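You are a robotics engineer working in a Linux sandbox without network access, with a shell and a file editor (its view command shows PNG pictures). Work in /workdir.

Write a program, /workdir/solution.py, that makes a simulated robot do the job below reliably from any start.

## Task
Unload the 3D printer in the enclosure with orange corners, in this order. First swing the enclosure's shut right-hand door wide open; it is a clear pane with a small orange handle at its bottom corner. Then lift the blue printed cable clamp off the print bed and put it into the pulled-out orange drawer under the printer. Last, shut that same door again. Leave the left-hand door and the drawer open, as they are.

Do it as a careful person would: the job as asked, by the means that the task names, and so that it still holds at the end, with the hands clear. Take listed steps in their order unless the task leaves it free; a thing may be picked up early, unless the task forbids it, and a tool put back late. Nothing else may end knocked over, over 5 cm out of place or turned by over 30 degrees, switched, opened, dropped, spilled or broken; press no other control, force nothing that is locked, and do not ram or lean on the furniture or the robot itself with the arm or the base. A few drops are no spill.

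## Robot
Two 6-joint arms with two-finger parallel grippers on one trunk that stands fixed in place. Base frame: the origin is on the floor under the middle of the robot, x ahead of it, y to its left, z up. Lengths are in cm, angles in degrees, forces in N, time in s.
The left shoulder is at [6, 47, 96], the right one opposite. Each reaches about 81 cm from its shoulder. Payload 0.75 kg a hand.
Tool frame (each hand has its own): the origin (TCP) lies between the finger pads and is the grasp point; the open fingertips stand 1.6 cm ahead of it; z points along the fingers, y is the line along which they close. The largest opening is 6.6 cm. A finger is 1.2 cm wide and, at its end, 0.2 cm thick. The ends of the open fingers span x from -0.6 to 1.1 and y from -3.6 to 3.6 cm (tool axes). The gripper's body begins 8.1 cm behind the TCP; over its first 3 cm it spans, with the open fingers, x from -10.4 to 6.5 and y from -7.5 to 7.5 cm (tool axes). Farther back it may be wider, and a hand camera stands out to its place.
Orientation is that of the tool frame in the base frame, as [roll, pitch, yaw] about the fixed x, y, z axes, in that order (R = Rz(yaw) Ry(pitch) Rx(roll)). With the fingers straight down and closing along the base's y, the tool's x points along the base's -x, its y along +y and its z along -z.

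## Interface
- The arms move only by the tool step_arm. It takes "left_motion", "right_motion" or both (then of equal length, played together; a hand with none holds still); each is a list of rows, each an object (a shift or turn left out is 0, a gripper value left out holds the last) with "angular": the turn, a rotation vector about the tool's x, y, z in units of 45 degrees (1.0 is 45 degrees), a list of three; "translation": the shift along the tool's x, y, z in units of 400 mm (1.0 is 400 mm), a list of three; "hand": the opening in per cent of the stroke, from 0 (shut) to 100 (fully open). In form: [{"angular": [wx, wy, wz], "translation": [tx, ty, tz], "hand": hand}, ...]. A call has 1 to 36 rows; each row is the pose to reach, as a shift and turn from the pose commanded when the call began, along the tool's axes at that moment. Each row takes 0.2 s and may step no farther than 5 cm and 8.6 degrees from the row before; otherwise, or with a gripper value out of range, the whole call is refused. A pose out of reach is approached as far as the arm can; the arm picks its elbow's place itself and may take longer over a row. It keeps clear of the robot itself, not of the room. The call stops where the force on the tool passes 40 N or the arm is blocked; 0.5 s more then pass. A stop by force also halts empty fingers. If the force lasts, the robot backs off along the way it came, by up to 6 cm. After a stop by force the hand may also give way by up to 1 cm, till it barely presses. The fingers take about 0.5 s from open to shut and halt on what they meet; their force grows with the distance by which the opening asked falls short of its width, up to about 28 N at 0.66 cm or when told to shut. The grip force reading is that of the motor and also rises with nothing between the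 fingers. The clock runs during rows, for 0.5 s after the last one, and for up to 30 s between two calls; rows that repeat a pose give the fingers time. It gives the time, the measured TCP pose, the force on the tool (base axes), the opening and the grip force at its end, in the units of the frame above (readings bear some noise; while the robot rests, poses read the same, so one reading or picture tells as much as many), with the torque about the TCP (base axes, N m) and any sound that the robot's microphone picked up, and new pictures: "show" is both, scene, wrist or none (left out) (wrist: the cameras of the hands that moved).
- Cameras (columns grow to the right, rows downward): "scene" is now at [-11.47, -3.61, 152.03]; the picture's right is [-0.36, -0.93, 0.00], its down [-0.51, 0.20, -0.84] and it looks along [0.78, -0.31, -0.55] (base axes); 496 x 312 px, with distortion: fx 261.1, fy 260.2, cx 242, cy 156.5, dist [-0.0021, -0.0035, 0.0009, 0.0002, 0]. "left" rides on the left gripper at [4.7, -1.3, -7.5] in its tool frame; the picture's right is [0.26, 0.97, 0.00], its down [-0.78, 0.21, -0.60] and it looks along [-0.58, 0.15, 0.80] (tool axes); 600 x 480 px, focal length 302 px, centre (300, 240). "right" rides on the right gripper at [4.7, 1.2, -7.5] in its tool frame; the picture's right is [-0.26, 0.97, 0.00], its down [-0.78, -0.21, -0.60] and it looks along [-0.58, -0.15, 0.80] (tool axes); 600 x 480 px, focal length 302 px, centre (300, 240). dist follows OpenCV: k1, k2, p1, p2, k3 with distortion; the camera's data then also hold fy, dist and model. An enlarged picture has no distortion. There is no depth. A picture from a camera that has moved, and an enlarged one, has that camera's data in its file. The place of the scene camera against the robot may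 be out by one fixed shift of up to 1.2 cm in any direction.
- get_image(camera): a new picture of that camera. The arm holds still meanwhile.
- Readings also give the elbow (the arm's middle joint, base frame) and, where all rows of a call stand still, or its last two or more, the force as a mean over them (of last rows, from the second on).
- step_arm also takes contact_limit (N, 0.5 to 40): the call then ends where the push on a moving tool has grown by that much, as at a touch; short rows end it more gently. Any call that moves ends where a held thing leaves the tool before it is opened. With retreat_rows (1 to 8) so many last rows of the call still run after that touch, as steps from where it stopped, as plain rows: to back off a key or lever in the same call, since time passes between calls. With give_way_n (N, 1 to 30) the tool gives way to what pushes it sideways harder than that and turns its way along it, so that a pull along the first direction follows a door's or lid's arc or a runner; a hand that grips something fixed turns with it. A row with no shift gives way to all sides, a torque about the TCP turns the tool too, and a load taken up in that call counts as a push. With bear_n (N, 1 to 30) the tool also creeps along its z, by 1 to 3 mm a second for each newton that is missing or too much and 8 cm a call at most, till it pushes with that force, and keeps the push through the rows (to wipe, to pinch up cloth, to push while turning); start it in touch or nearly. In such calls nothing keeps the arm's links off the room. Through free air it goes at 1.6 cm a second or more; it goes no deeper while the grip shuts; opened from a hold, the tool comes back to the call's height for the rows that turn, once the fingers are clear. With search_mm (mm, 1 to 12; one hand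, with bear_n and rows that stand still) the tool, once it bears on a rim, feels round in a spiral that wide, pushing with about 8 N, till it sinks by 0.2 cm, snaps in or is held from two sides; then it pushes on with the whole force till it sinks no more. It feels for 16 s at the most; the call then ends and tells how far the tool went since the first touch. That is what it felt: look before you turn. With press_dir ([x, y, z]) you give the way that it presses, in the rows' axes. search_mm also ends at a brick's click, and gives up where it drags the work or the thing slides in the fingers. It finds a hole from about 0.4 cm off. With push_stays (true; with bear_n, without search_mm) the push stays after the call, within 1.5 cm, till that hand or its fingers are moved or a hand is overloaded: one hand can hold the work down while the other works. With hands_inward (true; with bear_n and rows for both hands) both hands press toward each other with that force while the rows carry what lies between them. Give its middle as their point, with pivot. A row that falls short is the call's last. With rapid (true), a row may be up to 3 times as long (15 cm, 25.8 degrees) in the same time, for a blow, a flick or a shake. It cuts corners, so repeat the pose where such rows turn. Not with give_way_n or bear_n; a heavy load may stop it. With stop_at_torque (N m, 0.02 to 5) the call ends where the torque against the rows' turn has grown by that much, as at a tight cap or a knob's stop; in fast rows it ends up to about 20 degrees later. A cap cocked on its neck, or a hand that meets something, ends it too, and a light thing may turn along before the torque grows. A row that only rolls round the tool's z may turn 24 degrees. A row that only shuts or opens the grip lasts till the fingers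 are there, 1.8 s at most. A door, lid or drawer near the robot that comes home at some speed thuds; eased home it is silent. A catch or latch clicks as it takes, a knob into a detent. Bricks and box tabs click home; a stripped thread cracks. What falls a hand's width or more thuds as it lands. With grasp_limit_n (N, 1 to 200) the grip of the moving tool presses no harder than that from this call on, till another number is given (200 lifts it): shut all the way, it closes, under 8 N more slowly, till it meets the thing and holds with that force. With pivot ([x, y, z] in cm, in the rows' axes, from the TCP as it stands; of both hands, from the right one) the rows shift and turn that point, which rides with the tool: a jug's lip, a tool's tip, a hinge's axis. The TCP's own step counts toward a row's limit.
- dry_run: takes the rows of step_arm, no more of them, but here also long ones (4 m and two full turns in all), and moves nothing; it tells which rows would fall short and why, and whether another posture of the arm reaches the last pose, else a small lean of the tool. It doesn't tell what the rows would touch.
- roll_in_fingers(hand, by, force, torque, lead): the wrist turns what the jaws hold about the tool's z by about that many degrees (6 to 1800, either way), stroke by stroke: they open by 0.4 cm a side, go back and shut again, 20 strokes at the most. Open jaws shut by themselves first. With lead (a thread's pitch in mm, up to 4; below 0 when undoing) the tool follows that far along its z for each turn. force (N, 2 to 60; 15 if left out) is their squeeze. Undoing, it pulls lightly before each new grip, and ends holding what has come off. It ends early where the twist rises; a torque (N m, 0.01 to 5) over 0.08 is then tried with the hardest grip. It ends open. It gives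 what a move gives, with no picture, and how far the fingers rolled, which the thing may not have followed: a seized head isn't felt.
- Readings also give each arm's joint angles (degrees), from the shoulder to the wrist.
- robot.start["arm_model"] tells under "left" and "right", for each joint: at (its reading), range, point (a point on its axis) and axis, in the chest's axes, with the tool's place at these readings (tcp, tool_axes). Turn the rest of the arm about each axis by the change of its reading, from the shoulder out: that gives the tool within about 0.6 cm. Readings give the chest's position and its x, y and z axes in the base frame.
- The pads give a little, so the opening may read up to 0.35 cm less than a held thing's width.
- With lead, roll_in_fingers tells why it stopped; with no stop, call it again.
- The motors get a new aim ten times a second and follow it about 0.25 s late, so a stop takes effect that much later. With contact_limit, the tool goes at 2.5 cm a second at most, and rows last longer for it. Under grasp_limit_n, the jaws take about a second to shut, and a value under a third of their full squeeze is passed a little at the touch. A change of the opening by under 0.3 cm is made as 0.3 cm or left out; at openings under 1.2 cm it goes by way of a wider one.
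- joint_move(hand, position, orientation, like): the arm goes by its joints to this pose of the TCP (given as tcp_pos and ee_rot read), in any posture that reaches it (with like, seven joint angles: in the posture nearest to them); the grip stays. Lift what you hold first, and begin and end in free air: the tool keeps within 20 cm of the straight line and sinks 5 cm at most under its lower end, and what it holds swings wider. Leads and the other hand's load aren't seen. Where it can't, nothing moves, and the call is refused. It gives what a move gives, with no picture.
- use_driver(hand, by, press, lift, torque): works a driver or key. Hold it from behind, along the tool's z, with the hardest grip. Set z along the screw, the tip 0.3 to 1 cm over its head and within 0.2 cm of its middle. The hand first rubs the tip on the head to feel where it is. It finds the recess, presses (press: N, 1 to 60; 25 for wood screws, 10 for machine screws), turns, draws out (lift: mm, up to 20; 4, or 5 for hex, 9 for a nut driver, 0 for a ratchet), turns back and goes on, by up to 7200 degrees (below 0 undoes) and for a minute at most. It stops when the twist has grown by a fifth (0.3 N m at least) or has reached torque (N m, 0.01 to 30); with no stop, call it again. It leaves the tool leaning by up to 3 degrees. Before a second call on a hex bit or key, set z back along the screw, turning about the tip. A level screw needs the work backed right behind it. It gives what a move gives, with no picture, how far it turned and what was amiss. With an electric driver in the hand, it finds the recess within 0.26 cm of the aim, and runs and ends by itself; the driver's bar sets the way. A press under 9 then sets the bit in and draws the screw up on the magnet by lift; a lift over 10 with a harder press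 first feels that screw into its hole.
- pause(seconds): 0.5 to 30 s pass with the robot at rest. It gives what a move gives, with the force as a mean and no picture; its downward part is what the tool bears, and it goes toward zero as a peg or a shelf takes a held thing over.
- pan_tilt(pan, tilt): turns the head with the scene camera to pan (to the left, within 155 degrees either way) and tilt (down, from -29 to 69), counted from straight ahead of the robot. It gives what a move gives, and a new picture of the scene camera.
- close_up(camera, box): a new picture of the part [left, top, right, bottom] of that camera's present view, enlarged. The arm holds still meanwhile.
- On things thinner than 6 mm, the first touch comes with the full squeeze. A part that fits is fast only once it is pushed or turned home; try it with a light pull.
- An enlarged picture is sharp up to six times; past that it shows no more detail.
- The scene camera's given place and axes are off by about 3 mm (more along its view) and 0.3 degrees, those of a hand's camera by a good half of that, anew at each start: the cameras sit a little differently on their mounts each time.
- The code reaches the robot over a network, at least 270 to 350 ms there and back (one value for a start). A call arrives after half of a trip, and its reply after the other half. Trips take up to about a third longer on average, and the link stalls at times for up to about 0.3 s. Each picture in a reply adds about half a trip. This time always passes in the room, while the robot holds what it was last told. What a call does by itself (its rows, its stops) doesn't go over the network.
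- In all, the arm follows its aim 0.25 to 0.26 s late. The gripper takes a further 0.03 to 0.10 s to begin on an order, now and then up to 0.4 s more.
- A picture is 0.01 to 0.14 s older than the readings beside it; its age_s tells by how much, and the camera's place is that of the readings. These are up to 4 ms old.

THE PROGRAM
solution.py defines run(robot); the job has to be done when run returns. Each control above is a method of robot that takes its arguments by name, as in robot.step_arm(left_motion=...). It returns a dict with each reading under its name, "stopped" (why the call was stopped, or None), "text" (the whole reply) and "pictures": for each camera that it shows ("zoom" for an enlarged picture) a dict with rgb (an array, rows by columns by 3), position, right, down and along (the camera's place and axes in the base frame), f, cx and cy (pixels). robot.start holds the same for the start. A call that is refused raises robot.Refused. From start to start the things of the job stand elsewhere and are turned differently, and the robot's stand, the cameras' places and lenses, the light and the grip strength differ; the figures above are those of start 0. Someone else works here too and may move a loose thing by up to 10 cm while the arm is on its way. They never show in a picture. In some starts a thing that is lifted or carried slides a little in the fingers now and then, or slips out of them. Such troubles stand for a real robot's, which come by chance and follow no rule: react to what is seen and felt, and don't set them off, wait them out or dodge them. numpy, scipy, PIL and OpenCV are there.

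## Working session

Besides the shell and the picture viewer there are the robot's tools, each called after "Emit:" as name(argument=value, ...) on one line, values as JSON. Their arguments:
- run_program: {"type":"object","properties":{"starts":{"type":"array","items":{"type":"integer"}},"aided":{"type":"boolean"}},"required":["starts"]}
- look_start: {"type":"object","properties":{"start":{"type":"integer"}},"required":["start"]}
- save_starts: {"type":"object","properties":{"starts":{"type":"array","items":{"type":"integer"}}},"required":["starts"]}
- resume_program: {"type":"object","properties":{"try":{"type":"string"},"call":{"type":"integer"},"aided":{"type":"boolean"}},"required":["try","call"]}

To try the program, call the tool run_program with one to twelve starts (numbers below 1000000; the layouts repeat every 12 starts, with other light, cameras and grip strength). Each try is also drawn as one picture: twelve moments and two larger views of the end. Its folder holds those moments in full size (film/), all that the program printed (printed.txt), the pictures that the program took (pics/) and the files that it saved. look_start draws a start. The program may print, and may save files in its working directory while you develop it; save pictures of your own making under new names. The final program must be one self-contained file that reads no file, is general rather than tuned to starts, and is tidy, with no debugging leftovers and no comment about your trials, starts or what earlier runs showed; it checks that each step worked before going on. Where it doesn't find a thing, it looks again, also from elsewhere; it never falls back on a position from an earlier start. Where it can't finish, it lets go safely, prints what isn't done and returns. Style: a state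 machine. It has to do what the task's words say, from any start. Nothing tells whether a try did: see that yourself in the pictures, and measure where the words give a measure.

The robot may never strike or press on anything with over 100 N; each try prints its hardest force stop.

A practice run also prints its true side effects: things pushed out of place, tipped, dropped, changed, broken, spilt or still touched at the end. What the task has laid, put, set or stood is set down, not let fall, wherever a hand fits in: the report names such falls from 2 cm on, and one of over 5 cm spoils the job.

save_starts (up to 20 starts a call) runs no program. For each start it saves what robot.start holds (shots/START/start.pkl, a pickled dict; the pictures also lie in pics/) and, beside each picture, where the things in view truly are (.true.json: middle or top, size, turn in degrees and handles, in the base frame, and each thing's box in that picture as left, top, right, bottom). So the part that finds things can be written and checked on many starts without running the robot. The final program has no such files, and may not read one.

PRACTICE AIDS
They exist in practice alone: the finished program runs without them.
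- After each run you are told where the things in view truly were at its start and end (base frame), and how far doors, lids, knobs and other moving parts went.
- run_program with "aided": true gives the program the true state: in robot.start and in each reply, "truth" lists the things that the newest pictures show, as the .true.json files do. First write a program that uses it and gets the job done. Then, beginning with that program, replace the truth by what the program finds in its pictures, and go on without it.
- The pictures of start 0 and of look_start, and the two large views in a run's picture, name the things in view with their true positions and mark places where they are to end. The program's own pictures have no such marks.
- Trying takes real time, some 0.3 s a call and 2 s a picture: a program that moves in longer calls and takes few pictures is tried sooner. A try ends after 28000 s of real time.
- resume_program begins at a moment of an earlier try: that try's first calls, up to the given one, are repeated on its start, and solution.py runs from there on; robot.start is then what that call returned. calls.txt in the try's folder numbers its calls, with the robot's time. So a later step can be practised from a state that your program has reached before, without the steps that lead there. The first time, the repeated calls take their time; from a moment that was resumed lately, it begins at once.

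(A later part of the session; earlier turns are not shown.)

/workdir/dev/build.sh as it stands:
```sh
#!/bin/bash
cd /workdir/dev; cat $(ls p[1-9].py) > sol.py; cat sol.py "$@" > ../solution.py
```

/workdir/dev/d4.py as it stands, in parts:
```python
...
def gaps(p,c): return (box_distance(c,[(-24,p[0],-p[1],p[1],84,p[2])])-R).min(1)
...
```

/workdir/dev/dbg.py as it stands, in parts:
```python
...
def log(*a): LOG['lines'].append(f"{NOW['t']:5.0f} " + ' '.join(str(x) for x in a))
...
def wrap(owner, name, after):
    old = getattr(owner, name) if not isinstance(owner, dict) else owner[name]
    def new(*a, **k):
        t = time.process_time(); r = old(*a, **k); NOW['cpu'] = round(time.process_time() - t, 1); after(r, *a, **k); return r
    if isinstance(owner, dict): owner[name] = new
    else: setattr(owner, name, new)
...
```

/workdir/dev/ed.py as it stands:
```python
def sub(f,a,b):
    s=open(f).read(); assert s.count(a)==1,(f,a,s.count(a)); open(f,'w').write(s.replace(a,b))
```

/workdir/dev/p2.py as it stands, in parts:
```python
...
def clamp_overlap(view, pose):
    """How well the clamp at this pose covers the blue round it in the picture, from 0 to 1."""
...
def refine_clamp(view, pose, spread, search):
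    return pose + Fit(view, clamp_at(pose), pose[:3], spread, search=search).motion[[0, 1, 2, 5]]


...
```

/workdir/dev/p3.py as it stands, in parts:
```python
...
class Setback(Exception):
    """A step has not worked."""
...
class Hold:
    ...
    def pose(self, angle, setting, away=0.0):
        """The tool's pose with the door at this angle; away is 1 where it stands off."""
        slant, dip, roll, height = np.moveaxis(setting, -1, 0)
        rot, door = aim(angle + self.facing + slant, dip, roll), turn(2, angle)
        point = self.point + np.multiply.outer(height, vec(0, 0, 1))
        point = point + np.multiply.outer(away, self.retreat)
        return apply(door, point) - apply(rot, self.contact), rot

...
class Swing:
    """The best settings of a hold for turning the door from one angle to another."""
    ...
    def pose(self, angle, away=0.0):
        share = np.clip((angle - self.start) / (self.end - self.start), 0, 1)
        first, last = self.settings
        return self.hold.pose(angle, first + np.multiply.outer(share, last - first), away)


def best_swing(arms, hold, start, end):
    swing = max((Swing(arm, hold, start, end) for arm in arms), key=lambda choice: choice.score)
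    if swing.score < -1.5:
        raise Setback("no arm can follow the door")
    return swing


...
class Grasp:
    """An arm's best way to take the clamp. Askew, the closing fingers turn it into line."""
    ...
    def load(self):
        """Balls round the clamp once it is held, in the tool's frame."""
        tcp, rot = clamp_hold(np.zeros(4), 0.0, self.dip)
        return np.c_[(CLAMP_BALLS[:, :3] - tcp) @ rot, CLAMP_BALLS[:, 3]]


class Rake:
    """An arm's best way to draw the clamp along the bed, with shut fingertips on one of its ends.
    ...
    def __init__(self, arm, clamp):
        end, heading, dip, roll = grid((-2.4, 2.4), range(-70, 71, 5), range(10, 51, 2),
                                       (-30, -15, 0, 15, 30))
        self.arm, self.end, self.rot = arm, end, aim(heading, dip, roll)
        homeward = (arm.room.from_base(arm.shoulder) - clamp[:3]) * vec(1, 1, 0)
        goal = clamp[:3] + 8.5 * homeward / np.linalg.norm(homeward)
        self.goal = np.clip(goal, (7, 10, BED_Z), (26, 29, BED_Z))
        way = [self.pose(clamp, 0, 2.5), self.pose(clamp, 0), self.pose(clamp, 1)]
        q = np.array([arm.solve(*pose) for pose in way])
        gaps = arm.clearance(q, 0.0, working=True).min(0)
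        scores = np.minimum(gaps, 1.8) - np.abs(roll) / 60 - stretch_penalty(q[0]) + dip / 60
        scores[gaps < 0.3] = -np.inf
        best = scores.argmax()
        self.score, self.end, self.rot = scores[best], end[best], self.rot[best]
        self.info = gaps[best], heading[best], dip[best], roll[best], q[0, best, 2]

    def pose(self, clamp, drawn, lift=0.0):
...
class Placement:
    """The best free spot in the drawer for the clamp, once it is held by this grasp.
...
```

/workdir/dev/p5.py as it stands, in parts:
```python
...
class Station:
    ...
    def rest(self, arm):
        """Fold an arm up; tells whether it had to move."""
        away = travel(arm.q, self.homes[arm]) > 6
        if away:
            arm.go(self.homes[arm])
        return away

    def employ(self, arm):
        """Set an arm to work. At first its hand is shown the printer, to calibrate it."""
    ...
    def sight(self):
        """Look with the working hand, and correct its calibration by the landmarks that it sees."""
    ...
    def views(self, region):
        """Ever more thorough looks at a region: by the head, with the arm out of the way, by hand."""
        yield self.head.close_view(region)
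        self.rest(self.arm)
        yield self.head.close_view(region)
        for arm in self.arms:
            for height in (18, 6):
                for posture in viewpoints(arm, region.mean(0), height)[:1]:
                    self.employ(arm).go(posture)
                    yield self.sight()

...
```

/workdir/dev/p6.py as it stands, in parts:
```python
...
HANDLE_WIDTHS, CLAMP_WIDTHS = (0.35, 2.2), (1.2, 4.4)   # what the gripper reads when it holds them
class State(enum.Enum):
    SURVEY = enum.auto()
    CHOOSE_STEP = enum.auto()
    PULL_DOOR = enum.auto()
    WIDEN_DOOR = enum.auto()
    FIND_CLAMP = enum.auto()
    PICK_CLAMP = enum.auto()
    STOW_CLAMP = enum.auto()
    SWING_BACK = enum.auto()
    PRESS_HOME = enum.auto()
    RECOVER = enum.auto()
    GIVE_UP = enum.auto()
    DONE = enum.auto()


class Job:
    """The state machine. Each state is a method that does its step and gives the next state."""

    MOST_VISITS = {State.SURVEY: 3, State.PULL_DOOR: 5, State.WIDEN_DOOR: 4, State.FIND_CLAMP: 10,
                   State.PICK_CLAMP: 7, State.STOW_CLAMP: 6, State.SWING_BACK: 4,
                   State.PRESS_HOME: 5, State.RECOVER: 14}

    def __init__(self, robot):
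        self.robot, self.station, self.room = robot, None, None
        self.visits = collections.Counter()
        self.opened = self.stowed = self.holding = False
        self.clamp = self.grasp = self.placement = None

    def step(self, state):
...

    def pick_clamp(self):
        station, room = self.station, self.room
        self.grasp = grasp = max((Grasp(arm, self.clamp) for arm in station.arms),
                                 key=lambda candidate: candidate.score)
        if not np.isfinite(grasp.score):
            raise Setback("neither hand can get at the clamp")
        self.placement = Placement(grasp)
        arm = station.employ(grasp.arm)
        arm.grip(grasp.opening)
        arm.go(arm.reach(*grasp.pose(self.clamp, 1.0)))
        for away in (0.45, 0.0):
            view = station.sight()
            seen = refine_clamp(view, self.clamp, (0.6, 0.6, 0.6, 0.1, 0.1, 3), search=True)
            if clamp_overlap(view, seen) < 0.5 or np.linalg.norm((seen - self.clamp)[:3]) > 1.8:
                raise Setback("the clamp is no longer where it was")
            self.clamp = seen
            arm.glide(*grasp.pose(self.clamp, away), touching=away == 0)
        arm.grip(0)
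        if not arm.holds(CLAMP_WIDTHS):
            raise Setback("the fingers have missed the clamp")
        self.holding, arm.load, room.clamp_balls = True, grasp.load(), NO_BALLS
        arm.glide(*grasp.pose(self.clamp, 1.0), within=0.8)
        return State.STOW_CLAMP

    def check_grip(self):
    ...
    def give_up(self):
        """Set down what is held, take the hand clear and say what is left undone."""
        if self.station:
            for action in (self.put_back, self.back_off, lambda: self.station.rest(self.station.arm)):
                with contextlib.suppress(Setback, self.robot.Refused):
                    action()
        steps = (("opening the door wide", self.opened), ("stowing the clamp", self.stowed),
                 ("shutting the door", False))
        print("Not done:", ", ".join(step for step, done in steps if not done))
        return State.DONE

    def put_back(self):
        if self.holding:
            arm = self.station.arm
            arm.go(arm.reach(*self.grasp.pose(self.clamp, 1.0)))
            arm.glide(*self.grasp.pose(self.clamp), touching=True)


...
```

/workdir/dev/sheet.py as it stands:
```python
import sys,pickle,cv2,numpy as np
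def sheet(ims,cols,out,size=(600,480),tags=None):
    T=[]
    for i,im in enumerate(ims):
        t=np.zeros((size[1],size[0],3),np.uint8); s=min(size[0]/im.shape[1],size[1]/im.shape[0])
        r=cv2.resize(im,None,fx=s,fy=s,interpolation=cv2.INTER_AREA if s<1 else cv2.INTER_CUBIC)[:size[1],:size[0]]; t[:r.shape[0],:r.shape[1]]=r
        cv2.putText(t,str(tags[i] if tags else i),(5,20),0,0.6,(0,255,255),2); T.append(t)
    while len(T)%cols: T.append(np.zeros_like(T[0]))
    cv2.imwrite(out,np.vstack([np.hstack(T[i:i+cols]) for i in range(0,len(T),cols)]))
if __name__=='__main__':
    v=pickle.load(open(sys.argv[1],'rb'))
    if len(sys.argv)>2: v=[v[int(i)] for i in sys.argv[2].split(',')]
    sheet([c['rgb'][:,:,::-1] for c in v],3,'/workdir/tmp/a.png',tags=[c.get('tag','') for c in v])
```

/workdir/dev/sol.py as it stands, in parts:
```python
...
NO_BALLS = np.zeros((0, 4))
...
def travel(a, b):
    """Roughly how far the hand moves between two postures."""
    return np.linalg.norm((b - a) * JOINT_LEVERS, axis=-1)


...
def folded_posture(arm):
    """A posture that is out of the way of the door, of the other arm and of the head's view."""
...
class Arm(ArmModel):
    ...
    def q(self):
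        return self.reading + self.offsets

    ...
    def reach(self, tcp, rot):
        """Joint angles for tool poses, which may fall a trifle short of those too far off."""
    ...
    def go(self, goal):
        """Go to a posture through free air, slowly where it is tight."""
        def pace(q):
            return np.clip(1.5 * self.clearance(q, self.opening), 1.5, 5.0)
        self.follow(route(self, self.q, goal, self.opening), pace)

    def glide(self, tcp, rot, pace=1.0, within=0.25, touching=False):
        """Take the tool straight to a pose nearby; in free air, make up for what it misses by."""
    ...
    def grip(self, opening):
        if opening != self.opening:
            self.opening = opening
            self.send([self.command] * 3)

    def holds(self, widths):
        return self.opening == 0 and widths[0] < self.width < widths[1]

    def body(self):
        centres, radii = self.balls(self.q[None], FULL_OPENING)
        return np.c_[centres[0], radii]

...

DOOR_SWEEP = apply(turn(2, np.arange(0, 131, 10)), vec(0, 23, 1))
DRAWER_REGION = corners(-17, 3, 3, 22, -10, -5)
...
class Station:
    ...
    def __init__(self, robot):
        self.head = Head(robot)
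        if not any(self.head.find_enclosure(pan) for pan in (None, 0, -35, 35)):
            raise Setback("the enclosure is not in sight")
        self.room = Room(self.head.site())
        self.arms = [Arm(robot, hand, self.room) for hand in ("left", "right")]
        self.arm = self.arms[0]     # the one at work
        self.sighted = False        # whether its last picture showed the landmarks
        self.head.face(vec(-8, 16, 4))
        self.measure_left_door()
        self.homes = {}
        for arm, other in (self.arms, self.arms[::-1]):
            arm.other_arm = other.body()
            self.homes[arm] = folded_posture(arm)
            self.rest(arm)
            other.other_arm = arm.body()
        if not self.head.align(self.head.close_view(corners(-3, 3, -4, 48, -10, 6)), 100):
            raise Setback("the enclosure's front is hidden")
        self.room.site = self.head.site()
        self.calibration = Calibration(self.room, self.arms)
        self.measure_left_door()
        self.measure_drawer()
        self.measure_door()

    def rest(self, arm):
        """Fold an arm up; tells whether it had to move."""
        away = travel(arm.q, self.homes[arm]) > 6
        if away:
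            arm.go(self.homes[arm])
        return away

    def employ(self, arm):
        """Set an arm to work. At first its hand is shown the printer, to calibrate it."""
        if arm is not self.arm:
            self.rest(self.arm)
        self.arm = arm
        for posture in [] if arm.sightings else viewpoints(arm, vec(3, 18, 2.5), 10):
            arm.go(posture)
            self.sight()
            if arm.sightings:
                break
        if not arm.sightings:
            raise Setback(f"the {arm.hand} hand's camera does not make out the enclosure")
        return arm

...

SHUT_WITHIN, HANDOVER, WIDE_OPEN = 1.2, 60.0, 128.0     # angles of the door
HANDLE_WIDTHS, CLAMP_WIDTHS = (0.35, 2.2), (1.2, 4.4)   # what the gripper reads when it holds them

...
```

```bash
cd /workdir/dev; cat p2.py; cat dbg.py; cat show.py
```

```text
# -------------------------------------------------------------------------------------- seeing

PLAIN, ORANGE, TEAL, BLUE, HIDDEN = range(5)


class Solid:
    """A convex part of a model, with the colour it shows."""

    def __init__(self, points, colour):
        self.points, self.colour = np.array(points, float), colour
        hull = ConvexHull(self.points)
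        self.facets = hull.equations
        self.planes = np.unique(np.round(hull.equations, 5), axis=0)
        self.edges = np.array([(corner[k - 1], corner[k - 2], i, j)
                               for i, corner in enumerate(hull.simplices)
                               for k, j in enumerate(hull.neighbors[i]) if i < j])

    def moved(self, rot, shift):
        other = copy.copy(self)
        other.points = self.points @ rot.T + shift
        other.facets, other.planes = (
            np.c_[p[:, :3] @ rot.T, p[:, 3] - p[:, :3] @ rot.T @ shift]
            for p in (self.facets, self.planes))
        return other

    def rim(self, eye):
        """The ends of the edges that make its silhouette from the eye."""
        front = self.facets[:, :3] @ eye + self.facets[:, 3] > 0
        return self.points[self.edges[front[self.edges[:, 2]] != front[self.edges[:, 3]], :2]]

    def depth(self, eye, rays):
        slope = rays @ self.planes[:, :3].T
        slope[np.abs(slope) < 1e-9] = 1e-9
        t = -(self.planes[:, :3] @ eye + self.planes[:, 3]) / slope
        enter, leave = np.where(slope < 0, t, 0).max(1), np.where(slope > 0, t, 1e9).min(1)
        return np.where(enter < leave, enter, np.inf)


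def block(colour, *box):
    return Solid(corners(*box), colour)


def moved(solids, rot=np.eye(3), shift=np.zeros(3)):
    return [solid.moved(rot, shift) for solid in solids]


def knob(colour, foot, radius, height):
    """A round control on the printer's sloping panel."""
    ring = turn(2, np.arange(0, 360, 30)) @ vec(radius, 0, 0)
    return Solid(np.r_[ring, ring + vec(0, 0, height)] @ turn(1, -45).T + foot, colour)


def drawer_solids(front, y0, y1):
    lip = [(x, y, z) for x, inset in ((front, 0), (front - 2, 1.25))
           for y in (y0 + inset, y1 - inset) for z in (-10.1, -10.0)]
    return [block(ORANGE, front, front + 22, y0, y1, -10.05, -5.58), Solid(lip, ORANGE)]


LANDMARKS = [
    Solid([(s + lift, y, s - 0.23) for s in (1.78, 5.48) for y in (6.92, 12.88)
           for lift in (0, 0.02)], TEAL),                       # the printer's name plate
    knob(TEAL, vec(3.7, 28.0, 3.5), 1.03, 1.22),                # dial
    knob(ORANGE, vec(2.81, 15.8, 2.69), 0.77, 0.3),             # stop key
    *drawer_solids(0.25, 21.9, 38.34),                          # shut drawer
    block(ORANGE, 0.54, 5.6, -5.4, 0.0, -7.42, -4.88),          # corner pieces
    block(ORANGE, 0.54, 5.6, 44.2, 49.6, -7.42, -4.88),
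    block(ORANGE, 0.54, 5.6, -5.4, 0.0, 0.0, 1.65),
    block(PLAIN, 0.49, 55.6, -5.4, 49.6, -4.88, -0.02),         # table top
    block(PLAIN, 0.7, 5.5, -5.3, -0.1, -40.0, 43.0),            # posts
    block(PLAIN, 0.7, 5.5, 44.3, 49.5, -40.0, -5.0),
    block(PLAIN, 4.8, 29.0, 6.9, 32.0, 6.3, BED_Z)]             # print bed
DRAWER = drawer_solids(0.0, 4.0, 20.58)                         # with its front at x = 0
DOOR = [
    block(ORANGE, -0.47, 0.24, 18.59, 21.79, 0.39, 1.76),       # the handle's block and tab
    Solid([(x, y, z) for x, y in ((-0.47, 18.96), (-0.47, 21.73), (-2.87, 20.54), (-2.87, 21.73))
           for z in (0.43, 1.05)], ORANGE),
    block(ORANGE, -0.54, 0.24, -0.41, 5.02, 0.34, 2.32)]        # lower hinge
LEFT_DOOR = [Solid(solid.points * vec(1, -1, 1), solid.colour) for solid in DOOR]
CLAMP = [  # along x, standing on z = 0: its waist, its two ends and their four posts
    block(BLUE, -1.8, 1.8, -0.87, 0.87, 0.0, 1.1),
    *(Solid([(end * x, side * y, z) for x, y in ((1.6, 1.24), (3.25, 1.24), (3.47, 0.55))
             for side in (-1, 1) for z in (0.0, 1.1)], BLUE) for end in (-1, 1)),
    *(block(BLUE, x - 0.76, x + 0.76, y - 0.3, y + 0.3, 0.0, 1.83)
      for x in (-2.5, 2.5) for y in (-0.88, 0.88))]
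FINGERS = [Solid([(x, side * y, z) for z, xs, ys in ((1.75, (-0.7, 1.2), (-0.15, 0.5)),
                                                     (-7.0, (-2.2, 2.3), (-0.15, 5.0)))
                  for x in xs for y in ys], HIDDEN) for side in (-1, 1)]


def door_at(angle):
    return moved(DOOR, turn(2, angle))


def left_door_at(angle):
    return moved(LEFT_DOOR, turn(2, -angle), LEFT_HINGE)


def drawer_at(front):
    return moved(DRAWER, shift=vec(front, 0, 0))


def clamp_at(pose):
    """The clamp at this x, y, height of its foot and direction of its length."""
    return moved(CLAMP, turn(2, pose[3]), pose[:3])


class View:
    """A picture with its camera's pose, and what in it hides the scene."""

    def __init__(self, picture):
        self.focal = vec(picture["f"], picture.get("fy", picture["f"]))
        self.centre = vec(picture["cx"], picture["cy"])
        self.eye = np.array(picture["position"], float)
        axes = np.c_[picture["right"], picture["down"], picture["along"]]
        self.axes = Rotation.from_matrix(axes).as_matrix()
        self.covers = []
        self.rgb = np.ascontiguousarray(picture["rgb"])
        self.size = vec(*self.rgb.shape[1::-1])
        if picture.get("dist") is not None:
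            lens = np.diag([*self.focal, 1.0])
            lens[:2, 2] = self.centre
            self.rgb = cv2.undistort(self.rgb, lens, np.array(picture["dist"], float))
        r, g, b = cv2.GaussianBlur(self.rgb.astype(np.float32), (0, 0), 0.8).transpose(2, 0, 1)
        self.tint = np.array([0 * r, r - 1.3 * g - 0.2 * b, (g + b) / 2 - 1.25 * r,
                              b - 0.9 * g - r / 2])
        self.tint[ORANGE] += np.clip(2 * (r - 200), 0, 75)  # bright light washes orange out,
        brightness = np.maximum(np.maximum(r, g), b) + 20
        purity = self.tint / brightness
        purity[ORANGE] -= 7 / brightness                    # and makes the dark round it glow
        self.mask = np.clip((purity - 0.1) / 0.15, 0, 1)

    def moved(self, rot, shift):
        other = copy.copy(self)
        other.eye, other.axes = rot @ self.eye + shift, rot @ self.axes
        other.covers = moved(self.covers, rot, shift)
        return other

    def project(self, points):
        local = (points - self.eye) @ self.axes
        return local[..., :2] / np.maximum(local[..., 2:], 1e-3) * self.focal + self.centre

    def inside(self, pixels, border=3):
        return ((pixels > border) & (pixels < self.size - 1 - border)).all(-1)

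    def rays(self, pixels):
        return np.c_[(pixels - self.centre) / self.focal, np.ones(len(pixels))] @ self.axes.T

    def on_level(self, pixels, z):
        rays = self.rays(pixels)
        return self.eye + rays * (z - self.eye[2]) / rays[:, 2:]

    def cast(self, solids, pixels):
        """Which solid each pixel shows (len(solids) for none), its colour and its depth."""
        rays = self.rays(pixels)
        depth = np.array([s.depth(self.eye, rays) for s in solids] + [np.full(len(rays), 1e6)])
        which = depth.argmin(0)
        return which, np.array([s.colour for s in solids] + [PLAIN])[which], depth.min(0)

    @staticmethod
    def sample(layers, colours, pixels):
        layer = np.broadcast_to(colours, pixels.shape[:-1])
        return map_coordinates(layers, [layer, pixels[..., 1], pixels[..., 0]], order=1)


def outline(view, solids, scenery=(), spacing=6):
    """Points on the visible colour boundaries that the solids should show.

    Gives the points, their pixels, the outward normals and the colours inside and outside.
    """
    owner, points, along = [np.zeros(0, int)], [np.zeros((0, 3))], [np.zeros((0, 3))]
    for k, solid in enumerate(solids):
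        for ends in solid.rim(view.eye):
            count = int(min(80, np.linalg.norm(np.diff(view.project(ends), axis=0)) / spacing)) + 1
            points.append(ends[0] + np.outer((np.arange(count) + 0.5) / count, ends[1] - ends[0]))
            along.append(np.tile(ends[1] - ends[0], (count, 1)))
            owner.append(np.full(count, k))
    owner, points, along = (np.concatenate(a) for a in (owner, points, along))
    keep = ((points - view.eye) @ view.axes[:, 2] > 2) & view.inside(view.project(points))
    owner, points, along = owner[keep], points[keep], along[keep]
    pixels = view.project(points)
    normals = (view.project(points + 1e-4 * along) - pixels)[:, ::-1] * vec(1, -1)
    middles = np.array([solid.points.mean(0) for solid in solids])[owner]
    inward = view.project(points + 1e-3 * (middles - points)) - pixels
    normals *= (-np.sign((inward * normals).sum(1))
                / (np.linalg.norm(normals, axis=1) + 1e-12))[:, None]
    everything = [*solids, *scenery, *view.covers]
    (_, deep, _), (shown, inner, _), (_, outer, _), (_, far, _) = (
        view.cast(everything, pixels + offset * normals) for offset in (-2.5, -0.3, 0.3, 2.5))
    keep = (shown == owner) & (deep == inner) & (far == outer) & (outer != inner)
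    keep &= outer != HIDDEN
    return points[keep], pixels[keep], normals[keep], inner[keep], outer[keep]


def contrast(view, layers, boundary, offsets):
    """How much more of the inner colour than of the outer shows along the boundary's normals."""
    _, pixels, normals, inner, outer = boundary
    probes = pixels[:, None] + normals[:, None] * offsets[:, None]
    return view.sample(layers, inner[:, None], probes) - view.sample(layers, outer[:, None], probes)


def nearest_edges(view, boundary, reach):
    """How far along each normal the picture has its edge, and whether it has one."""
    offsets = np.arange(-reach - 3, reach + 3.1, 0.5)
    tint, mask = (contrast(view, layers, boundary, offsets) for layers in (view.tint, view.mask))
    drop, offsets = tint[:, 4:-8] - tint[:, 8:-4], offsets[6:-6]
    score = np.where(mask[:, :-12] - mask[:, 12:] > 0.5, np.maximum(drop, 0), 0)
    score = score * np.exp(-0.5 * (offsets / reach) ** 2)
    peak = score.max(1)
    near = np.abs(offsets - offsets[score.argmax(1)][:, None]) <= 1.5
    weight = score * near * (score > 0.6 * peak[:, None])
    return weight @ offsets / (weight.sum(1) + 1e-9), peak > 3


def agreement(view, solids, scenery=(), slack=3.0):
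    """How many of the solids' boundary points the picture bears out, and how many there are."""
    boundary = outline(view, solids, scenery, spacing=3)
    sides = contrast(view, view.mask, boundary, vec(-slack, slack))
    return (sides[:, 0] - sides[:, 1]).sum(), len(sides)


def picture_shift(view, solids, reach=80, cell=4):
    """The shift in pixels that best lays the solids' colours on the picture's."""
    width, height = (view.size // cell).astype(int)
    pad = reach // cell
    rows, columns = grid(range(-pad, height + pad), range(-pad, width + pad))
    pixels = (np.c_[columns, rows] + 0.5) * cell - 0.5
    expected, covered = (view.cast(some, pixels)[1].reshape(height + 2 * pad, -1)
                         for some in (solids, view.covers))
    score = 0
    for colour in {solid.colour for solid in solids} - {PLAIN}:
        pattern = (expected == colour).astype(np.float32)
        pattern -= cv2.GaussianBlur(pattern, (0, 0), 5)
        seen = cv2.resize(view.mask[colour, :height * cell, :width * cell], (width, height),
                          interpolation=cv2.INTER_AREA) * (covered[pad:-pad, pad:-pad] != HIDDEN)
        score = score + cv2.matchTemplate(pattern, seen.astype(np.float32), cv2.TM_CCORR)
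    row, column = np.unravel_index(score.argmax(), score.shape)
    return (pad - vec(column, row)) * cell


class Fit:
    """The small motion about a pivot that lays a model's outline on a picture.

    spread gives the expected size of the motion: three shifts, then three turns.
    """

    def __init__(self, view, solids, pivot, spread, scenery=(), search=True):
        self.pivot, self.motion = pivot, np.zeros(6)
        prior = np.diag(1 / np.array(spread, float) ** 2)
        self.information, self.support, self.share = prior, 0, 0.0
        points = outline(view, solids, scenery)[0]
        if len(points) < 10:
            return
        if search:
            slopes = self.slopes(view, points)[1].reshape(-1, 6)
            shift, weight = np.tile(picture_shift(view, solids), len(points)), 0.04 / len(points)
            self.motion = np.linalg.solve(weight * slopes.T @ slopes + prior,
                                          weight * slopes.T @ shift)
        for reach in (20, 20, 14, 14, 9, 9, 6, 4, 3)[0 if search else 2:]:
            rot, shift = self.transform()
            boundary = outline(view, moved(solids, rot, shift), scenery)
            offsets, found = nearest_edges(view, boundary, reach)
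            points, pixels, normals = (a[found] for a in boundary[:3])
            points, edges = (points - shift) @ rot, pixels + normals * offsets[found, None]
            scale = max(reach / 4, 1.0)
            for _ in range(4):
                pixels, slopes = self.slopes(view, points)
                miss = ((edges - pixels) * normals).sum(1)
                slopes = np.einsum("ij,ijk->ik", normals, slopes)
                weight = 1 / (1 + (miss / scale) ** 2) ** 2 / (8 * scale ** 2)
                self.information = slopes.T * weight @ slopes + prior
                self.motion = self.motion + np.linalg.solve(
                    self.information, slopes.T @ (weight * miss) - prior @ self.motion)
        self.support = int((np.abs(miss) < 1.5).sum())
        self.share = self.support / max(len(found), 1)

    def transform(self, motion=None):
        motion = self.motion if motion is None else motion
        rot = from_rotvec(motion[3:])
        return rot, self.pivot - rot @ self.pivot + motion[:3]

    def inverse(self):
        rot, shift = self.transform()
        return rot.T, -rot.T @ shift

    def slopes(self, view, points):
        def pixels(motion):
            rot, shift = self.transform(motion)
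            return view.project(points @ rot.T + shift)
        now = pixels(self.motion)
        return now, np.stack([(pixels(self.motion + 1e-3 * d) - now) / 1e-3 for d in np.eye(6)], -1)


def search_enclosure(view):
    """The enclosure's rough x, y, z and yaw in the base frame, from a whole scene picture."""
    marks = [  # colour, weight, box
        (TEAL, 2.0, (2.3, 2.3, 7.5, 12.3, 2.1, 2.1)), (TEAL, 1.0, (3.2, 3.2, 28, 28, 4.0, 4.0)),
        (ORANGE, 1.0, (-1.5, -0.3, 20, 21.3, 1.0, 1.0)), (ORANGE, 1.0, (0, 0, -4, 4, 1.0, 1.0)),
        (ORANGE, 1.5, (0.2, 0.2, 23, 37, -9, -6.5)), (ORANGE, 1.5, (-6, -3, 5, 19.5, -6, -6)),
        (ORANGE, 1.0, (0.5, 0.5, -4.5, -1, -6.5, -6)), (ORANGE, -2.0, (0.5, 0.5, 0, 16, -4, -2)),
        (ORANGE, -1.5, (0.5, 0.5, 24, 40, -4, -1)), (ORANGE, -1.0, (-9, -6, 24, 36, -9, -9))]
    layers = np.array([cv2.GaussianBlur(layer, (0, 0), 1.2) for layer in view.mask])
    x, y = grid(np.arange(25, 85, 0.8), np.arange(-70, 45, 0.8))
    places, best = np.c_[x, y, np.full(len(x), TABLE_HEIGHT)], (-np.inf, None)
    for yaw in range(-30, 31, 3):
        score = 0
        for colour, weight, box in marks:
            points = np.unique(np.r_[corners(*box), [corners(*box).mean(0)]], axis=0)
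            pixels = view.project(places[:, None] + points @ turn(2, yaw).T)
            score = score + weight * view.sample(layers, colour, pixels).mean(1)
        if score.max() > best[0]:
            best = score.max(), vec(*places[score.argmax()], yaw)
    return best[1]


def best_setting(view, model, settings, scenery, slack=4.0):
    """The setting of a moving part that the picture bears out best, or None if it bears out none."""
    scores = np.array([agreement(view, model(value), scenery, slack) for value in settings])
    top = scores[:, 0].argmax()
    if scores[top, 0] < max(8, 0.4 * scores[top, 1]):
        return None
    near = slice(max(top - 2, 0), top + 3)
    weight = np.maximum(scores[near, 0] - 0.8 * scores[top, 0], 0)
    return float(weight @ settings[near] / weight.sum())


def refine_door(view, angle, scenery):
    """The door's angle, from a picture and an estimate that is good to a few degrees."""
    fit = Fit(view, door_at(angle), np.zeros(3), (0.05, 0.05, 0.1, 0.02, 0.02, 3), scenery, False)
    return angle + fit.motion[5] if fit.support >= 15 and fit.share > 0.5 else angle


def clamp_sightings(view, room):
    """Where the picture shows blue things of the clamp's size: their feet, the largest first."""
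    blue = cv2.morphologyEx((view.mask[BLUE] > 0.5).astype(np.uint8), cv2.MORPH_CLOSE,
                            np.ones((5, 5)))
    _, _, stats, middles = cv2.connectedComponentsWithStats(blue)
    supports = [(BED_Z, 3.5, 30, 6, 33), (DRAWER_FLOOR_Z, room.drawer_front, 3, *DRAWER_Y),
                (0.0, 0, 45, -2, 46)]
    found = []
    for area, middle in zip(stats[1:, cv2.CC_STAT_AREA], middles[1:]):
        for level, x0, x1, y0, y1 in supports:
            x, y, z = point = view.on_level(middle[None], level + 0.9)[0]
            depth = (point - view.eye) @ view.axes[:, 2]
            size = area * depth ** 2 / view.focal.prod()
            if depth > 0 and x0 < x < x1 and y0 < y < y1:
                if 2 < size < 30:
                    found.append((size, x, y, level))
                break
    return [vec(*foot) for _, *foot in sorted(found, reverse=True)]


def clamp_overlap(view, pose):
    """How well the clamp at this pose covers the blue round it in the picture, from 0 to 1."""
    drawn, covered = np.zeros((2, *view.mask.shape[1:]), np.uint8)
    for layer, solids in ((drawn, clamp_at(pose)), (covered, view.covers)):
        for solid in solids:
            pixels = np.clip(view.project(solid.points), -3000, 3000)
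            cv2.fillConvexPoly(layer, cv2.convexHull(np.round(pixels).astype(np.int32)), 1)
    reach = int(np.sqrt(drawn.sum()) / 4) * 2 + 1
    counted = cv2.dilate(drawn, np.ones((reach, reach))) * (1 - covered)
    blue = view.mask[BLUE] * counted
    return (blue * drawn).sum() / (np.maximum(blue, drawn * counted).sum() + 50)


def clamp_pose(view, foot):
    """The pose of the clamp that the picture shows at about this place."""
    pose = max((vec(*foot, yaw) for yaw in range(0, 180, 10)), key=lambda p: clamp_overlap(view, p))
    return refine_clamp(view, pose, (0.7, 0.7, 0.05, 0.1, 0.1, 8), search=False)


def refine_clamp(view, pose, spread, search):
    return pose + Fit(view, clamp_at(pose), pose[:3], spread, search=search).motion[[0, 1, 2, 5]]


def drawer_contents(view, front):
    """Balls round what lies in the drawer: round things that rest on their thickest part."""
    rows, columns = grid(range(int(view.size[1])), range(int(view.size[0])))
    pixels = np.c_[columns, rows]
    x, y, _ = view.on_level(pixels, -5.6).T
    inside = (x > front + 0.5) & (y > DRAWER_Y[0] + 0.5) & (y < DRAWER_Y[1] - 0.5)
    inside &= view.on_level(pixels, -4.9)[:, 0] < 0.2
    scale = np.linalg.norm(view.eye - vec(front / 2, 12, DRAWER_FLOOR_Z)) / view.focal.mean()
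    orange = view.tint[ORANGE]
    floor = cv2.morphologyEx(orange, cv2.MORPH_CLOSE, np.ones((int(1.5 / scale),) * 2))
    foreign = (view.mask[ORANGE] < 0.3) | (orange < 0.45 * floor)
    foreign = (foreign & inside.reshape(foreign.shape)).astype(np.uint8)
    thickness = cv2.distanceTransform(foreign, cv2.DIST_L2, 5)
    things = cv2.connectedComponents(cv2.dilate(foreign, np.ones((9, 9))))[1]
    heights, balls = {}, []
    while thickness.max() * scale > 0.12 and len(balls) < 60:
        row, column = np.unravel_index(thickness.argmax(), thickness.shape)
        radius = thickness[row, column] * scale
        level = DRAWER_FLOOR_Z + heights.setdefault(things[row, column], radius)
        balls.append([*view.on_level(vec(column, row)[None], level)[0], radius])
        cv2.circle(thickness, (int(column), int(row)), int((radius + 0.6) / scale), 0, -1)
    return np.array(balls).reshape(-1, 4)


# ---- dev only: everything goes to log.txt / log.pkl
import pickle, time, builtins, traceback
np.set_printoptions(precision=2, suppress=True, linewidth=200)
LOG = {'moves': [], 'views': [], 'lines': []}
TRUTH = {}
NOW = {'t': 0, 'room': None}
def log(*a): LOG['lines'].append(f"{NOW['t']:5.0f} " + ' '.join(str(x) for x in a))
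def print(*a): log('PRINT', *a); builtins.print(f"{NOW['t']:.0f}", *a)
def truth():
    r, o = NOW['room'], ''
    if 'blue cable clamp' in TRUTH and r is not None:
        c = TRUTH['blue cable clamp']; piv = np.array(TRUTH['orange enclosure right door']['pivot'])
        o += f" TRUE clamp {np.array(c['centre']) - piv} yaw {c['yaw'] + 90:.0f} tilt {c['tilt']} door {TRUTH['orange enclosure right door']['now']}"
    return o
SEEN = {}
def changes():
    o = ''
    for name, t in TRUTH.items():
        if name in ('orange enclosure right door', 'blue cable clamp'): continue
        now = np.array(t['now'] if 'now' in t else t['centre'], float)
        if name in SEEN and np.abs(now - SEEN[name]).max() > (0.03 if 'now' in t else .15): o += f' MOVED {name} {SEEN[name]} -> {now}'; SEEN[name] = now
        SEEN.setdefault(name, now)
    return o
def keep(view, tag, solids=(), scenery=(), **more):
    LOG['views'].append(dict(tag=tag, jpg=cv2.imencode('.jpg', view.rgb[:, :, ::-1], [1, 95])[1], eye=view.eye, axes=view.axes, focal=view.focal, centre=view.centre, covers=[s.points for s in view.covers],
                             outline=outline(view, solids, scenery, 3)[1] if len(solids) else np.zeros((0, 2)), t=NOW['t'], **more))
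    return len(LOG['views']) - 1
class Spy:
    def __init__(s, r): s.r, s.start, s.Refused = r, r.start, r.Refused; s.take(r.start)
    def take(s, reply):
        NOW['t'] = reply.get('t', NOW['t'])
        for t in reply.get('truth', []) or []: TRUTH[t['name']] = t
        snd = [l for l in reply.get('text', '').split('\n') if 'sound' in l.lower() or 'click' in l or 'thud' in l]
        if snd: log('SOUND', snd, {k: v for k, v in reply.items() if 'sound' in k or 'hear' in k})
        if reply.get('stopped'): log('STOP', reply['stopped'])
        return reply
    def __getattr__(s, name): return lambda **k: s.take(getattr(s.r, name)(**k))
def wrap(owner, name, after):
    old = getattr(owner, name) if not isinstance(owner, dict) else owner[name]
    def new(*a, **k):
        t = time.process_time(); r = old(*a, **k); NOW['cpu'] = round(time.process_time() - t, 1); after(r, *a, **k); return r
    if isinstance(owner, dict): owner[name] = new
    else: setattr(owner, name, new)
_drive = Arm.drive
def drive(self, path, pace, touching=False, push=None):
    q0 = self.reading; NOW['room'] = self.room
    try: _drive(self, path, pace, touching, push)
    finally:
        LOG['moves'].append(dict(hand=self.hand, q0=q0, q=self.reading, cmd=inverse(*self.command), rising=self.rising.copy(), goal=path[-1] - self.offsets, touching=touching, F=self.force, t=self.reply['t'], stopped=self.reply['stopped'], path=path[::4], offsets=self.offsets))
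        p, R = self.pose(self.q); g = self.pose(path[-1])[0]
        log(f"  {self.hand[0]} p={p} miss={p - g} e={self.q[2]:.0f} up={self.rising[1]} trim={self.trim} F={self.force.round(0)} w={self.width} {'T' if touching else ''}{'' if push is None else round(float(np.linalg.norm(push)), 1)}" + changes())
Arm.drive = drive
wrap(Arm, 'grip', lambda r, s, o: log('  grip', round(o, 1), '->', s.width, changes()))
wrap(Fit, '__init__', lambda r, s, view, solids, pivot, spread, scenery=(), search=True: log('  fit', keep(view.moved(*s.inverse()), 'fit', solids, scenery), s.motion, s.support, round(s.share, 2)))
wrap(globals(), 'best_setting', lambda r, view, model, settings, scenery, slack=4: log('  setting', keep(view, 'set', model(r) if r is not None else [], scenery), r if r is None else round(r, 2)))
wrap(globals(), 'clamp_sightings', lambda r, view, room: log('  sightings', keep(view, 'search'), r))
wrap(globals(), 'refine_clamp', lambda r, view, pose, spread, search: log('  clamp', pose, '->', r, 'overlap %.2f -> %.2f' % (clamp_overlap(view, pose), clamp_overlap(view, r)), truth()))
wrap(globals(), 'route', lambda r, arm, a, b, o: log('  route', len(r), 'len %.0f' % travel(np.array(r[1:]), np.array(r[:-1])).sum(), 'gap %.1f' % arm.clearance(densify(r), o).min(), 'cpu', NOW['cpu']))
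wrap(globals(), 'best_swing', lambda r, *a: log('  swing', r.arm.hand, r.settings.tolist(), round(r.score, 2), 'cpu', NOW['cpu']))
wrap(Calibration, 'add', lambda r, s, arm, view, fit: log('  calib' + ('' if r else ' REJECTED'), 'site', s.room.site, 'off', arm.offsets, 'mount', arm.mount, 'chi', round(float((s.misses(s.values) ** 2).sum()), 1)))
wrap(Station, 'measure_door', lambda r, s: log('  door', round(s.room.door, 1), truth()))
wrap(Grasp, '__init__', lambda r, s, arm, clamp: log('  grasp', arm.hand, 'score %.1f gap %.1f skew %d dip %d' % (s.score, s.gap, s.skew, s.dip)))
wrap(Placement, '__init__', lambda r, s, *a: log('  place', s.spot, 'score %.1f gap %.1f dip %d tilt %d' % (s.score, s.gap, s.dip, s.tilt), 'cpu', NOW['cpu']))
_step = Job.step
def step(self, state):
    if state is not State.CHOOSE_STEP: log('==', state.name, truth())
    return _step(self, state)
Job.step = step
_run = run
def run(robot):
    try: _run(Spy(robot))
    except BaseException:
        log(traceback.format_exc()); raise
    finally:
        pickle.dump(LOG, open('log.pkl', 'wb')); open('log.txt', 'w').write('\n'.join(LOG['lines']) + '\n')
import sys,pickle,cv2,numpy as np,glob
from sheet import sheet
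def load(run):
    run,_,st=str(run).partition(':')
    return pickle.load(open(glob.glob(f'/workdir/runs/{int(run):03d}_start{st or "*"}/log.pkl')[0],'rb'))
if __name__=='__main__':
    V=load(sys.argv[1])['views']; idx=range(len(V))
    if len(sys.argv)>2: idx=[int(i) for i in sys.argv[2].split(',')]
    ims=[]
    for i in idx:
        v=V[i]; im=cv2.imdecode(v['jpg'],1); im=(255*(im/255.)**.75).astype(np.uint8)
        for p in v['outline']: cv2.circle(im,tuple(np.round(p).astype(int).tolist()),0,(0,255,0),-1)
        ims.append(im)
    n=len(ims); cols=2 if n<=4 else 3 if n<=9 else 4
    sheet(ims,cols,'/workdir/tmp/a.png',size=(600,480) if n<=6 else (450,360) if n<=9 else (400,300),tags=[f"{i} {V[i]['tag']}" for i in idx])
def view_of(v):
    import sol
    rgb=cv2.imdecode(v['jpg'],1)[:,:,::-1]
    w=sol.View(dict(rgb=rgb,f=v['focal'][0],fy=v['focal'][1],cx=v['centre'][0],cy=v['centre'][1],position=v['eye'],right=v['axes'][:,0],down=v['axes'][:,1],along=v['axes'][:,2]))
    w.covers=[sol.Solid(p,sol.HIDDEN) for p in v['covers']]
    return w
def overlay(w,solids,scenery=(),k=2,gamma=.75):
    import sol
    im=cv2.resize((255*(w.rgb[:,:,::-1]/255.)**gamma).astype(np.uint8),None,fx=k,fy=k,interpolation=cv2.INTER_CUBIC)
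    if len(solids):
        for p in sol.outline(w,solids,scenery,2)[1]: cv2.circle(im,tuple(np.round((p+.5)*k-.5).astype(int).tolist()),1,(0,255,0),-1)
    return im
```

```bash
cd /workdir/dev; cat ed.py; python - <<'EOF'
from ed import sub
sub('p3.py', "        self.info = gaps[best], heading[best], dip[best], roll[best], q[0, best, 2]\n", "")
sub('p6.py', "    PICK_CLAMP = enum.auto()\n", "    PICK_CLAMP = enum.auto()\n    RAKE_CLAMP = enum.auto()\n")
sub('p6.py', """                   State.PICK_CLAMP: 7, State.STOW_CLAMP: 6, State.SWING_BACK: 4,
                   State.PRESS_HOME: 5, State.RECOVER: 14}""", """                   State.PICK_CLAMP: 9, State.RAKE_CLAMP: 4, State.STOW_CLAMP: 6,
                   State.SWING_BACK: 4, State.PRESS_HOME: 5, State.RECOVER: 14}""")
sub('p6.py', """    def pick_clamp(self):
        station, room = self.station, self.room
        self.grasp = grasp = max((Grasp(arm, self.clamp) for arm in station.arms),
                                 key=lambda candidate: candidate.score)
        if not np.isfinite(grasp.score):
            raise Setback("neither hand can get at the clamp")
        self.placement = Placement(grasp)
        arm = station.employ(grasp.arm)
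        arm.grip(grasp.opening)
        arm.go(arm.reach(*grasp.pose(self.clamp, 1.0)))
        for away in (0.45, 0.0):
            view = station.sight()
            seen = refine_clamp(view, self.clamp, (0.6, 0.6, 0.6, 0.1, 0.1, 3), search=True)
            if clamp_overlap(view, seen) < 0.5 or np.linalg.norm((seen - self.clamp)[:3]) > 1.8:
                raise Setback("the clamp is no longer where it was")
            self.clamp = seen
            arm.glide(*grasp.pose(self.clamp, away), touching=away == 0)
        arm.grip(0)
        if not arm.holds(CLAMP_WIDTHS):
            raise Setback("the fingers have missed the clamp")
        self.holding, arm.load, room.clamp_balls = True, grasp.load(), NO_BALLS
        arm.glide(*grasp.pose(self.clamp, 1.0), within=0.8)
        return State.STOW_CLAMP
""", """    def spot_clamp(self):
        \"\"\"Correct the clamp's pose by the camera of the hand that is close to it.\"\"\"
        view = self.station.sight()
        seen = refine_clamp(view, self.clamp, (0.6, 0.6, 0.6, 0.1, 0.1, 3), search=True)
        if clamp_overlap(view, seen) < 0.5 or np.linalg.norm((seen - self.clamp)[:3]) > 1.8:
            raise Setback("the clamp is no longer where it was")
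        self.clamp = seen

    def pick_clamp(self):
        grasp = best_plan(Grasp(arm, self.clamp) for arm in self.station.arms)
        if not np.isfinite(grasp.score):
            return State.RAKE_CLAMP
        self.grasp, self.placement = grasp, Placement(grasp)
        arm = self.station.employ(grasp.arm)
        arm.grip(grasp.opening)
        arm.go(arm.reach(*grasp.pose(self.clamp, 1.0)))
        for away in (0.45, 0.0):
            self.spot_clamp()
            arm.glide(*grasp.pose(self.clamp, away), touching=away == 0)
        arm.grip(0)
        if not arm.holds(CLAMP_WIDTHS):
            raise Setback("the fingers have missed the clamp")
        self.holding, arm.load, self.room.clamp_balls = True, grasp.load(), NO_BALLS
        arm.glide(*grasp.pose(self.clamp, 1.0), within=0.8)
        return State.STOW_CLAMP

    def rake_clamp(self):
        \"\"\"Draw a clamp that lies too far in for any grasp closer, along the bed.\"\"\"
        rake = best_plan(Rake(arm, self.clamp) for arm in self.station.arms)
        if not np.isfinite(rake.score):
            raise Setback("neither hand can get at the clamp")
        arm = self.station.employ(rake.arm)
        arm.grip(0)
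        arm.go(arm.reach(*rake.pose(self.clamp, 0, 2.5)))
        self.spot_clamp()
        arm.glide(*rake.pose(self.clamp, 0, 1.2))
        for drawn in (0, 1):
            arm.glide(*rake.pose(self.clamp, drawn, -2.0), pace=0.7, touching=True)
        arm.glide(*rake.pose(self.clamp, 1, 3.0), within=0.8)
        return State.FIND_CLAMP
""")
sub('p3.py', '''def best_swing(arms, hold, start, end):
    swing = max((Swing(arm, hold, start, end) for arm in arms), key=lambda choice: choice.score)
''', '''def best_plan(plans):
    return max(plans, key=lambda plan: plan.score)


def best_swing(arms, hold, start, end):
    swing = best_plan(Swing(arm, hold, start, end) for arm in arms)
''')
sub('p2.py', '"""The setting of a moving part that the picture bears out best, or None if it bears out none."""', '"""The setting of a moving part that the picture bears out best; None if there is none."""')
sub('p5.py', '"""Ever more thorough looks at a region: by the head, with the arm out of the way, by hand."""', '"""Ever more thorough looks at a region: by the head, with the arm folded up, by hand."""')
sub('p6.py', """            for action in (self.put_back, self.back_off, lambda: self.station.rest(self.station.arm)):
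""", """            for action in (self.put_back, self.back_off, self.fold_up):
""")
sub('p6.py', """    def put_back(self):
""", """    def fold_up(self):
        return self.station.rest(self.station.arm)

    def put_back(self):
""")
EOF
grep -n "rest(" p6.py; cat >> dbg.py <<'EOF'
wrap(Rake, '__init__', lambda r, s, arm, clamp: log('  rake', arm.hand, 'score %.1f end %.1f' % (s.score, s.end), s.goal, s.rot[:, 2]))
EOF
```

```text
def sub(f,a,b):
    s=open(f).read(); assert s.count(a)==1,(f,a,s.count(a)); open(f,'w').write(s.replace(a,b))
58:            self.station.rest(self.station.arm)
133:        self.station.rest(self.station.arm)
156:        self.station.rest(arm)
164:        self.station.rest(self.station.arm)
253:        if self.station.rest(self.station.arm):
269:        return self.station.rest(self.station.arm)
```

```bash
cd /workdir/dev; python - <<'EOF'
from ed import sub
import re
sub('p6.py', """    def fold_up(self):
        return self.station.rest(self.station.arm)

""", "")
sub('p6.py', "self.fold_up", "self.station.rest")
s=open('p6.py').read().replace("rest(self.station.arm)","rest()").replace("self.station.rest(arm)","self.station.rest()"); open('p6.py','w').write(s)
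sub('p5.py', '''    def rest(self, arm):
        """Fold an arm up; tells whether it had to move."""
        away = travel(arm.q, self.homes[arm]) > 6
        if away:
            arm.go(self.homes[arm])
        return away
''', '''    def rest(self):
        """Fold the working arm up; tells whether it had to move."""
        home = self.homes[self.arm]
        away = travel(self.arm.q, home) > 6
        if away:
            self.arm.go(home)
        return away
''')
sub('p5.py', '''        for arm, other in (self.arms, self.arms[::-1]):
            arm.other_arm = other.body()
            self.homes[arm] = folded_posture(arm)
            self.rest(arm)
            other.other_arm = arm.body()
''', '''        for arm, other in (self.arms, self.arms[::-1]):
            arm.other_arm = other.body()
            self.arm, self.homes[arm] = arm, folded_posture(arm)
            self.rest()
            other.other_arm = arm.body()
''')
s=open('p5.py').read().replace("self.rest(self.arm)","self.rest()"); open('p5.py','w').write(s)
sub('p6.py', "SHUT_WITHIN, HANDOVER, WIDE_OPEN = 1.2, 60.0, 128.0     # angles of the door\n", "HANDOVER, WIDE_OPEN = 60.0, 128.0                       # angles of the door\n")
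sub('p5.py', "DOOR_SWEEP = ", "SHUT_WITHIN = 1.2   # a door that shows no larger angle is shut\nDOOR_SWEEP = ")
EOF
./build.sh dbg.py; awk 'length>100' sol.py; python -c "import sol"; grep -n "rest(" sol.py
```

```text
1312:            self.rest()
1322:    def rest(self):
1333:            self.rest()
1363:        self.rest()
1462:            self.station.rest()
1537:        self.station.rest()
1560:        self.station.rest()
1568:        self.station.rest()
1657:        if self.station.rest():
```

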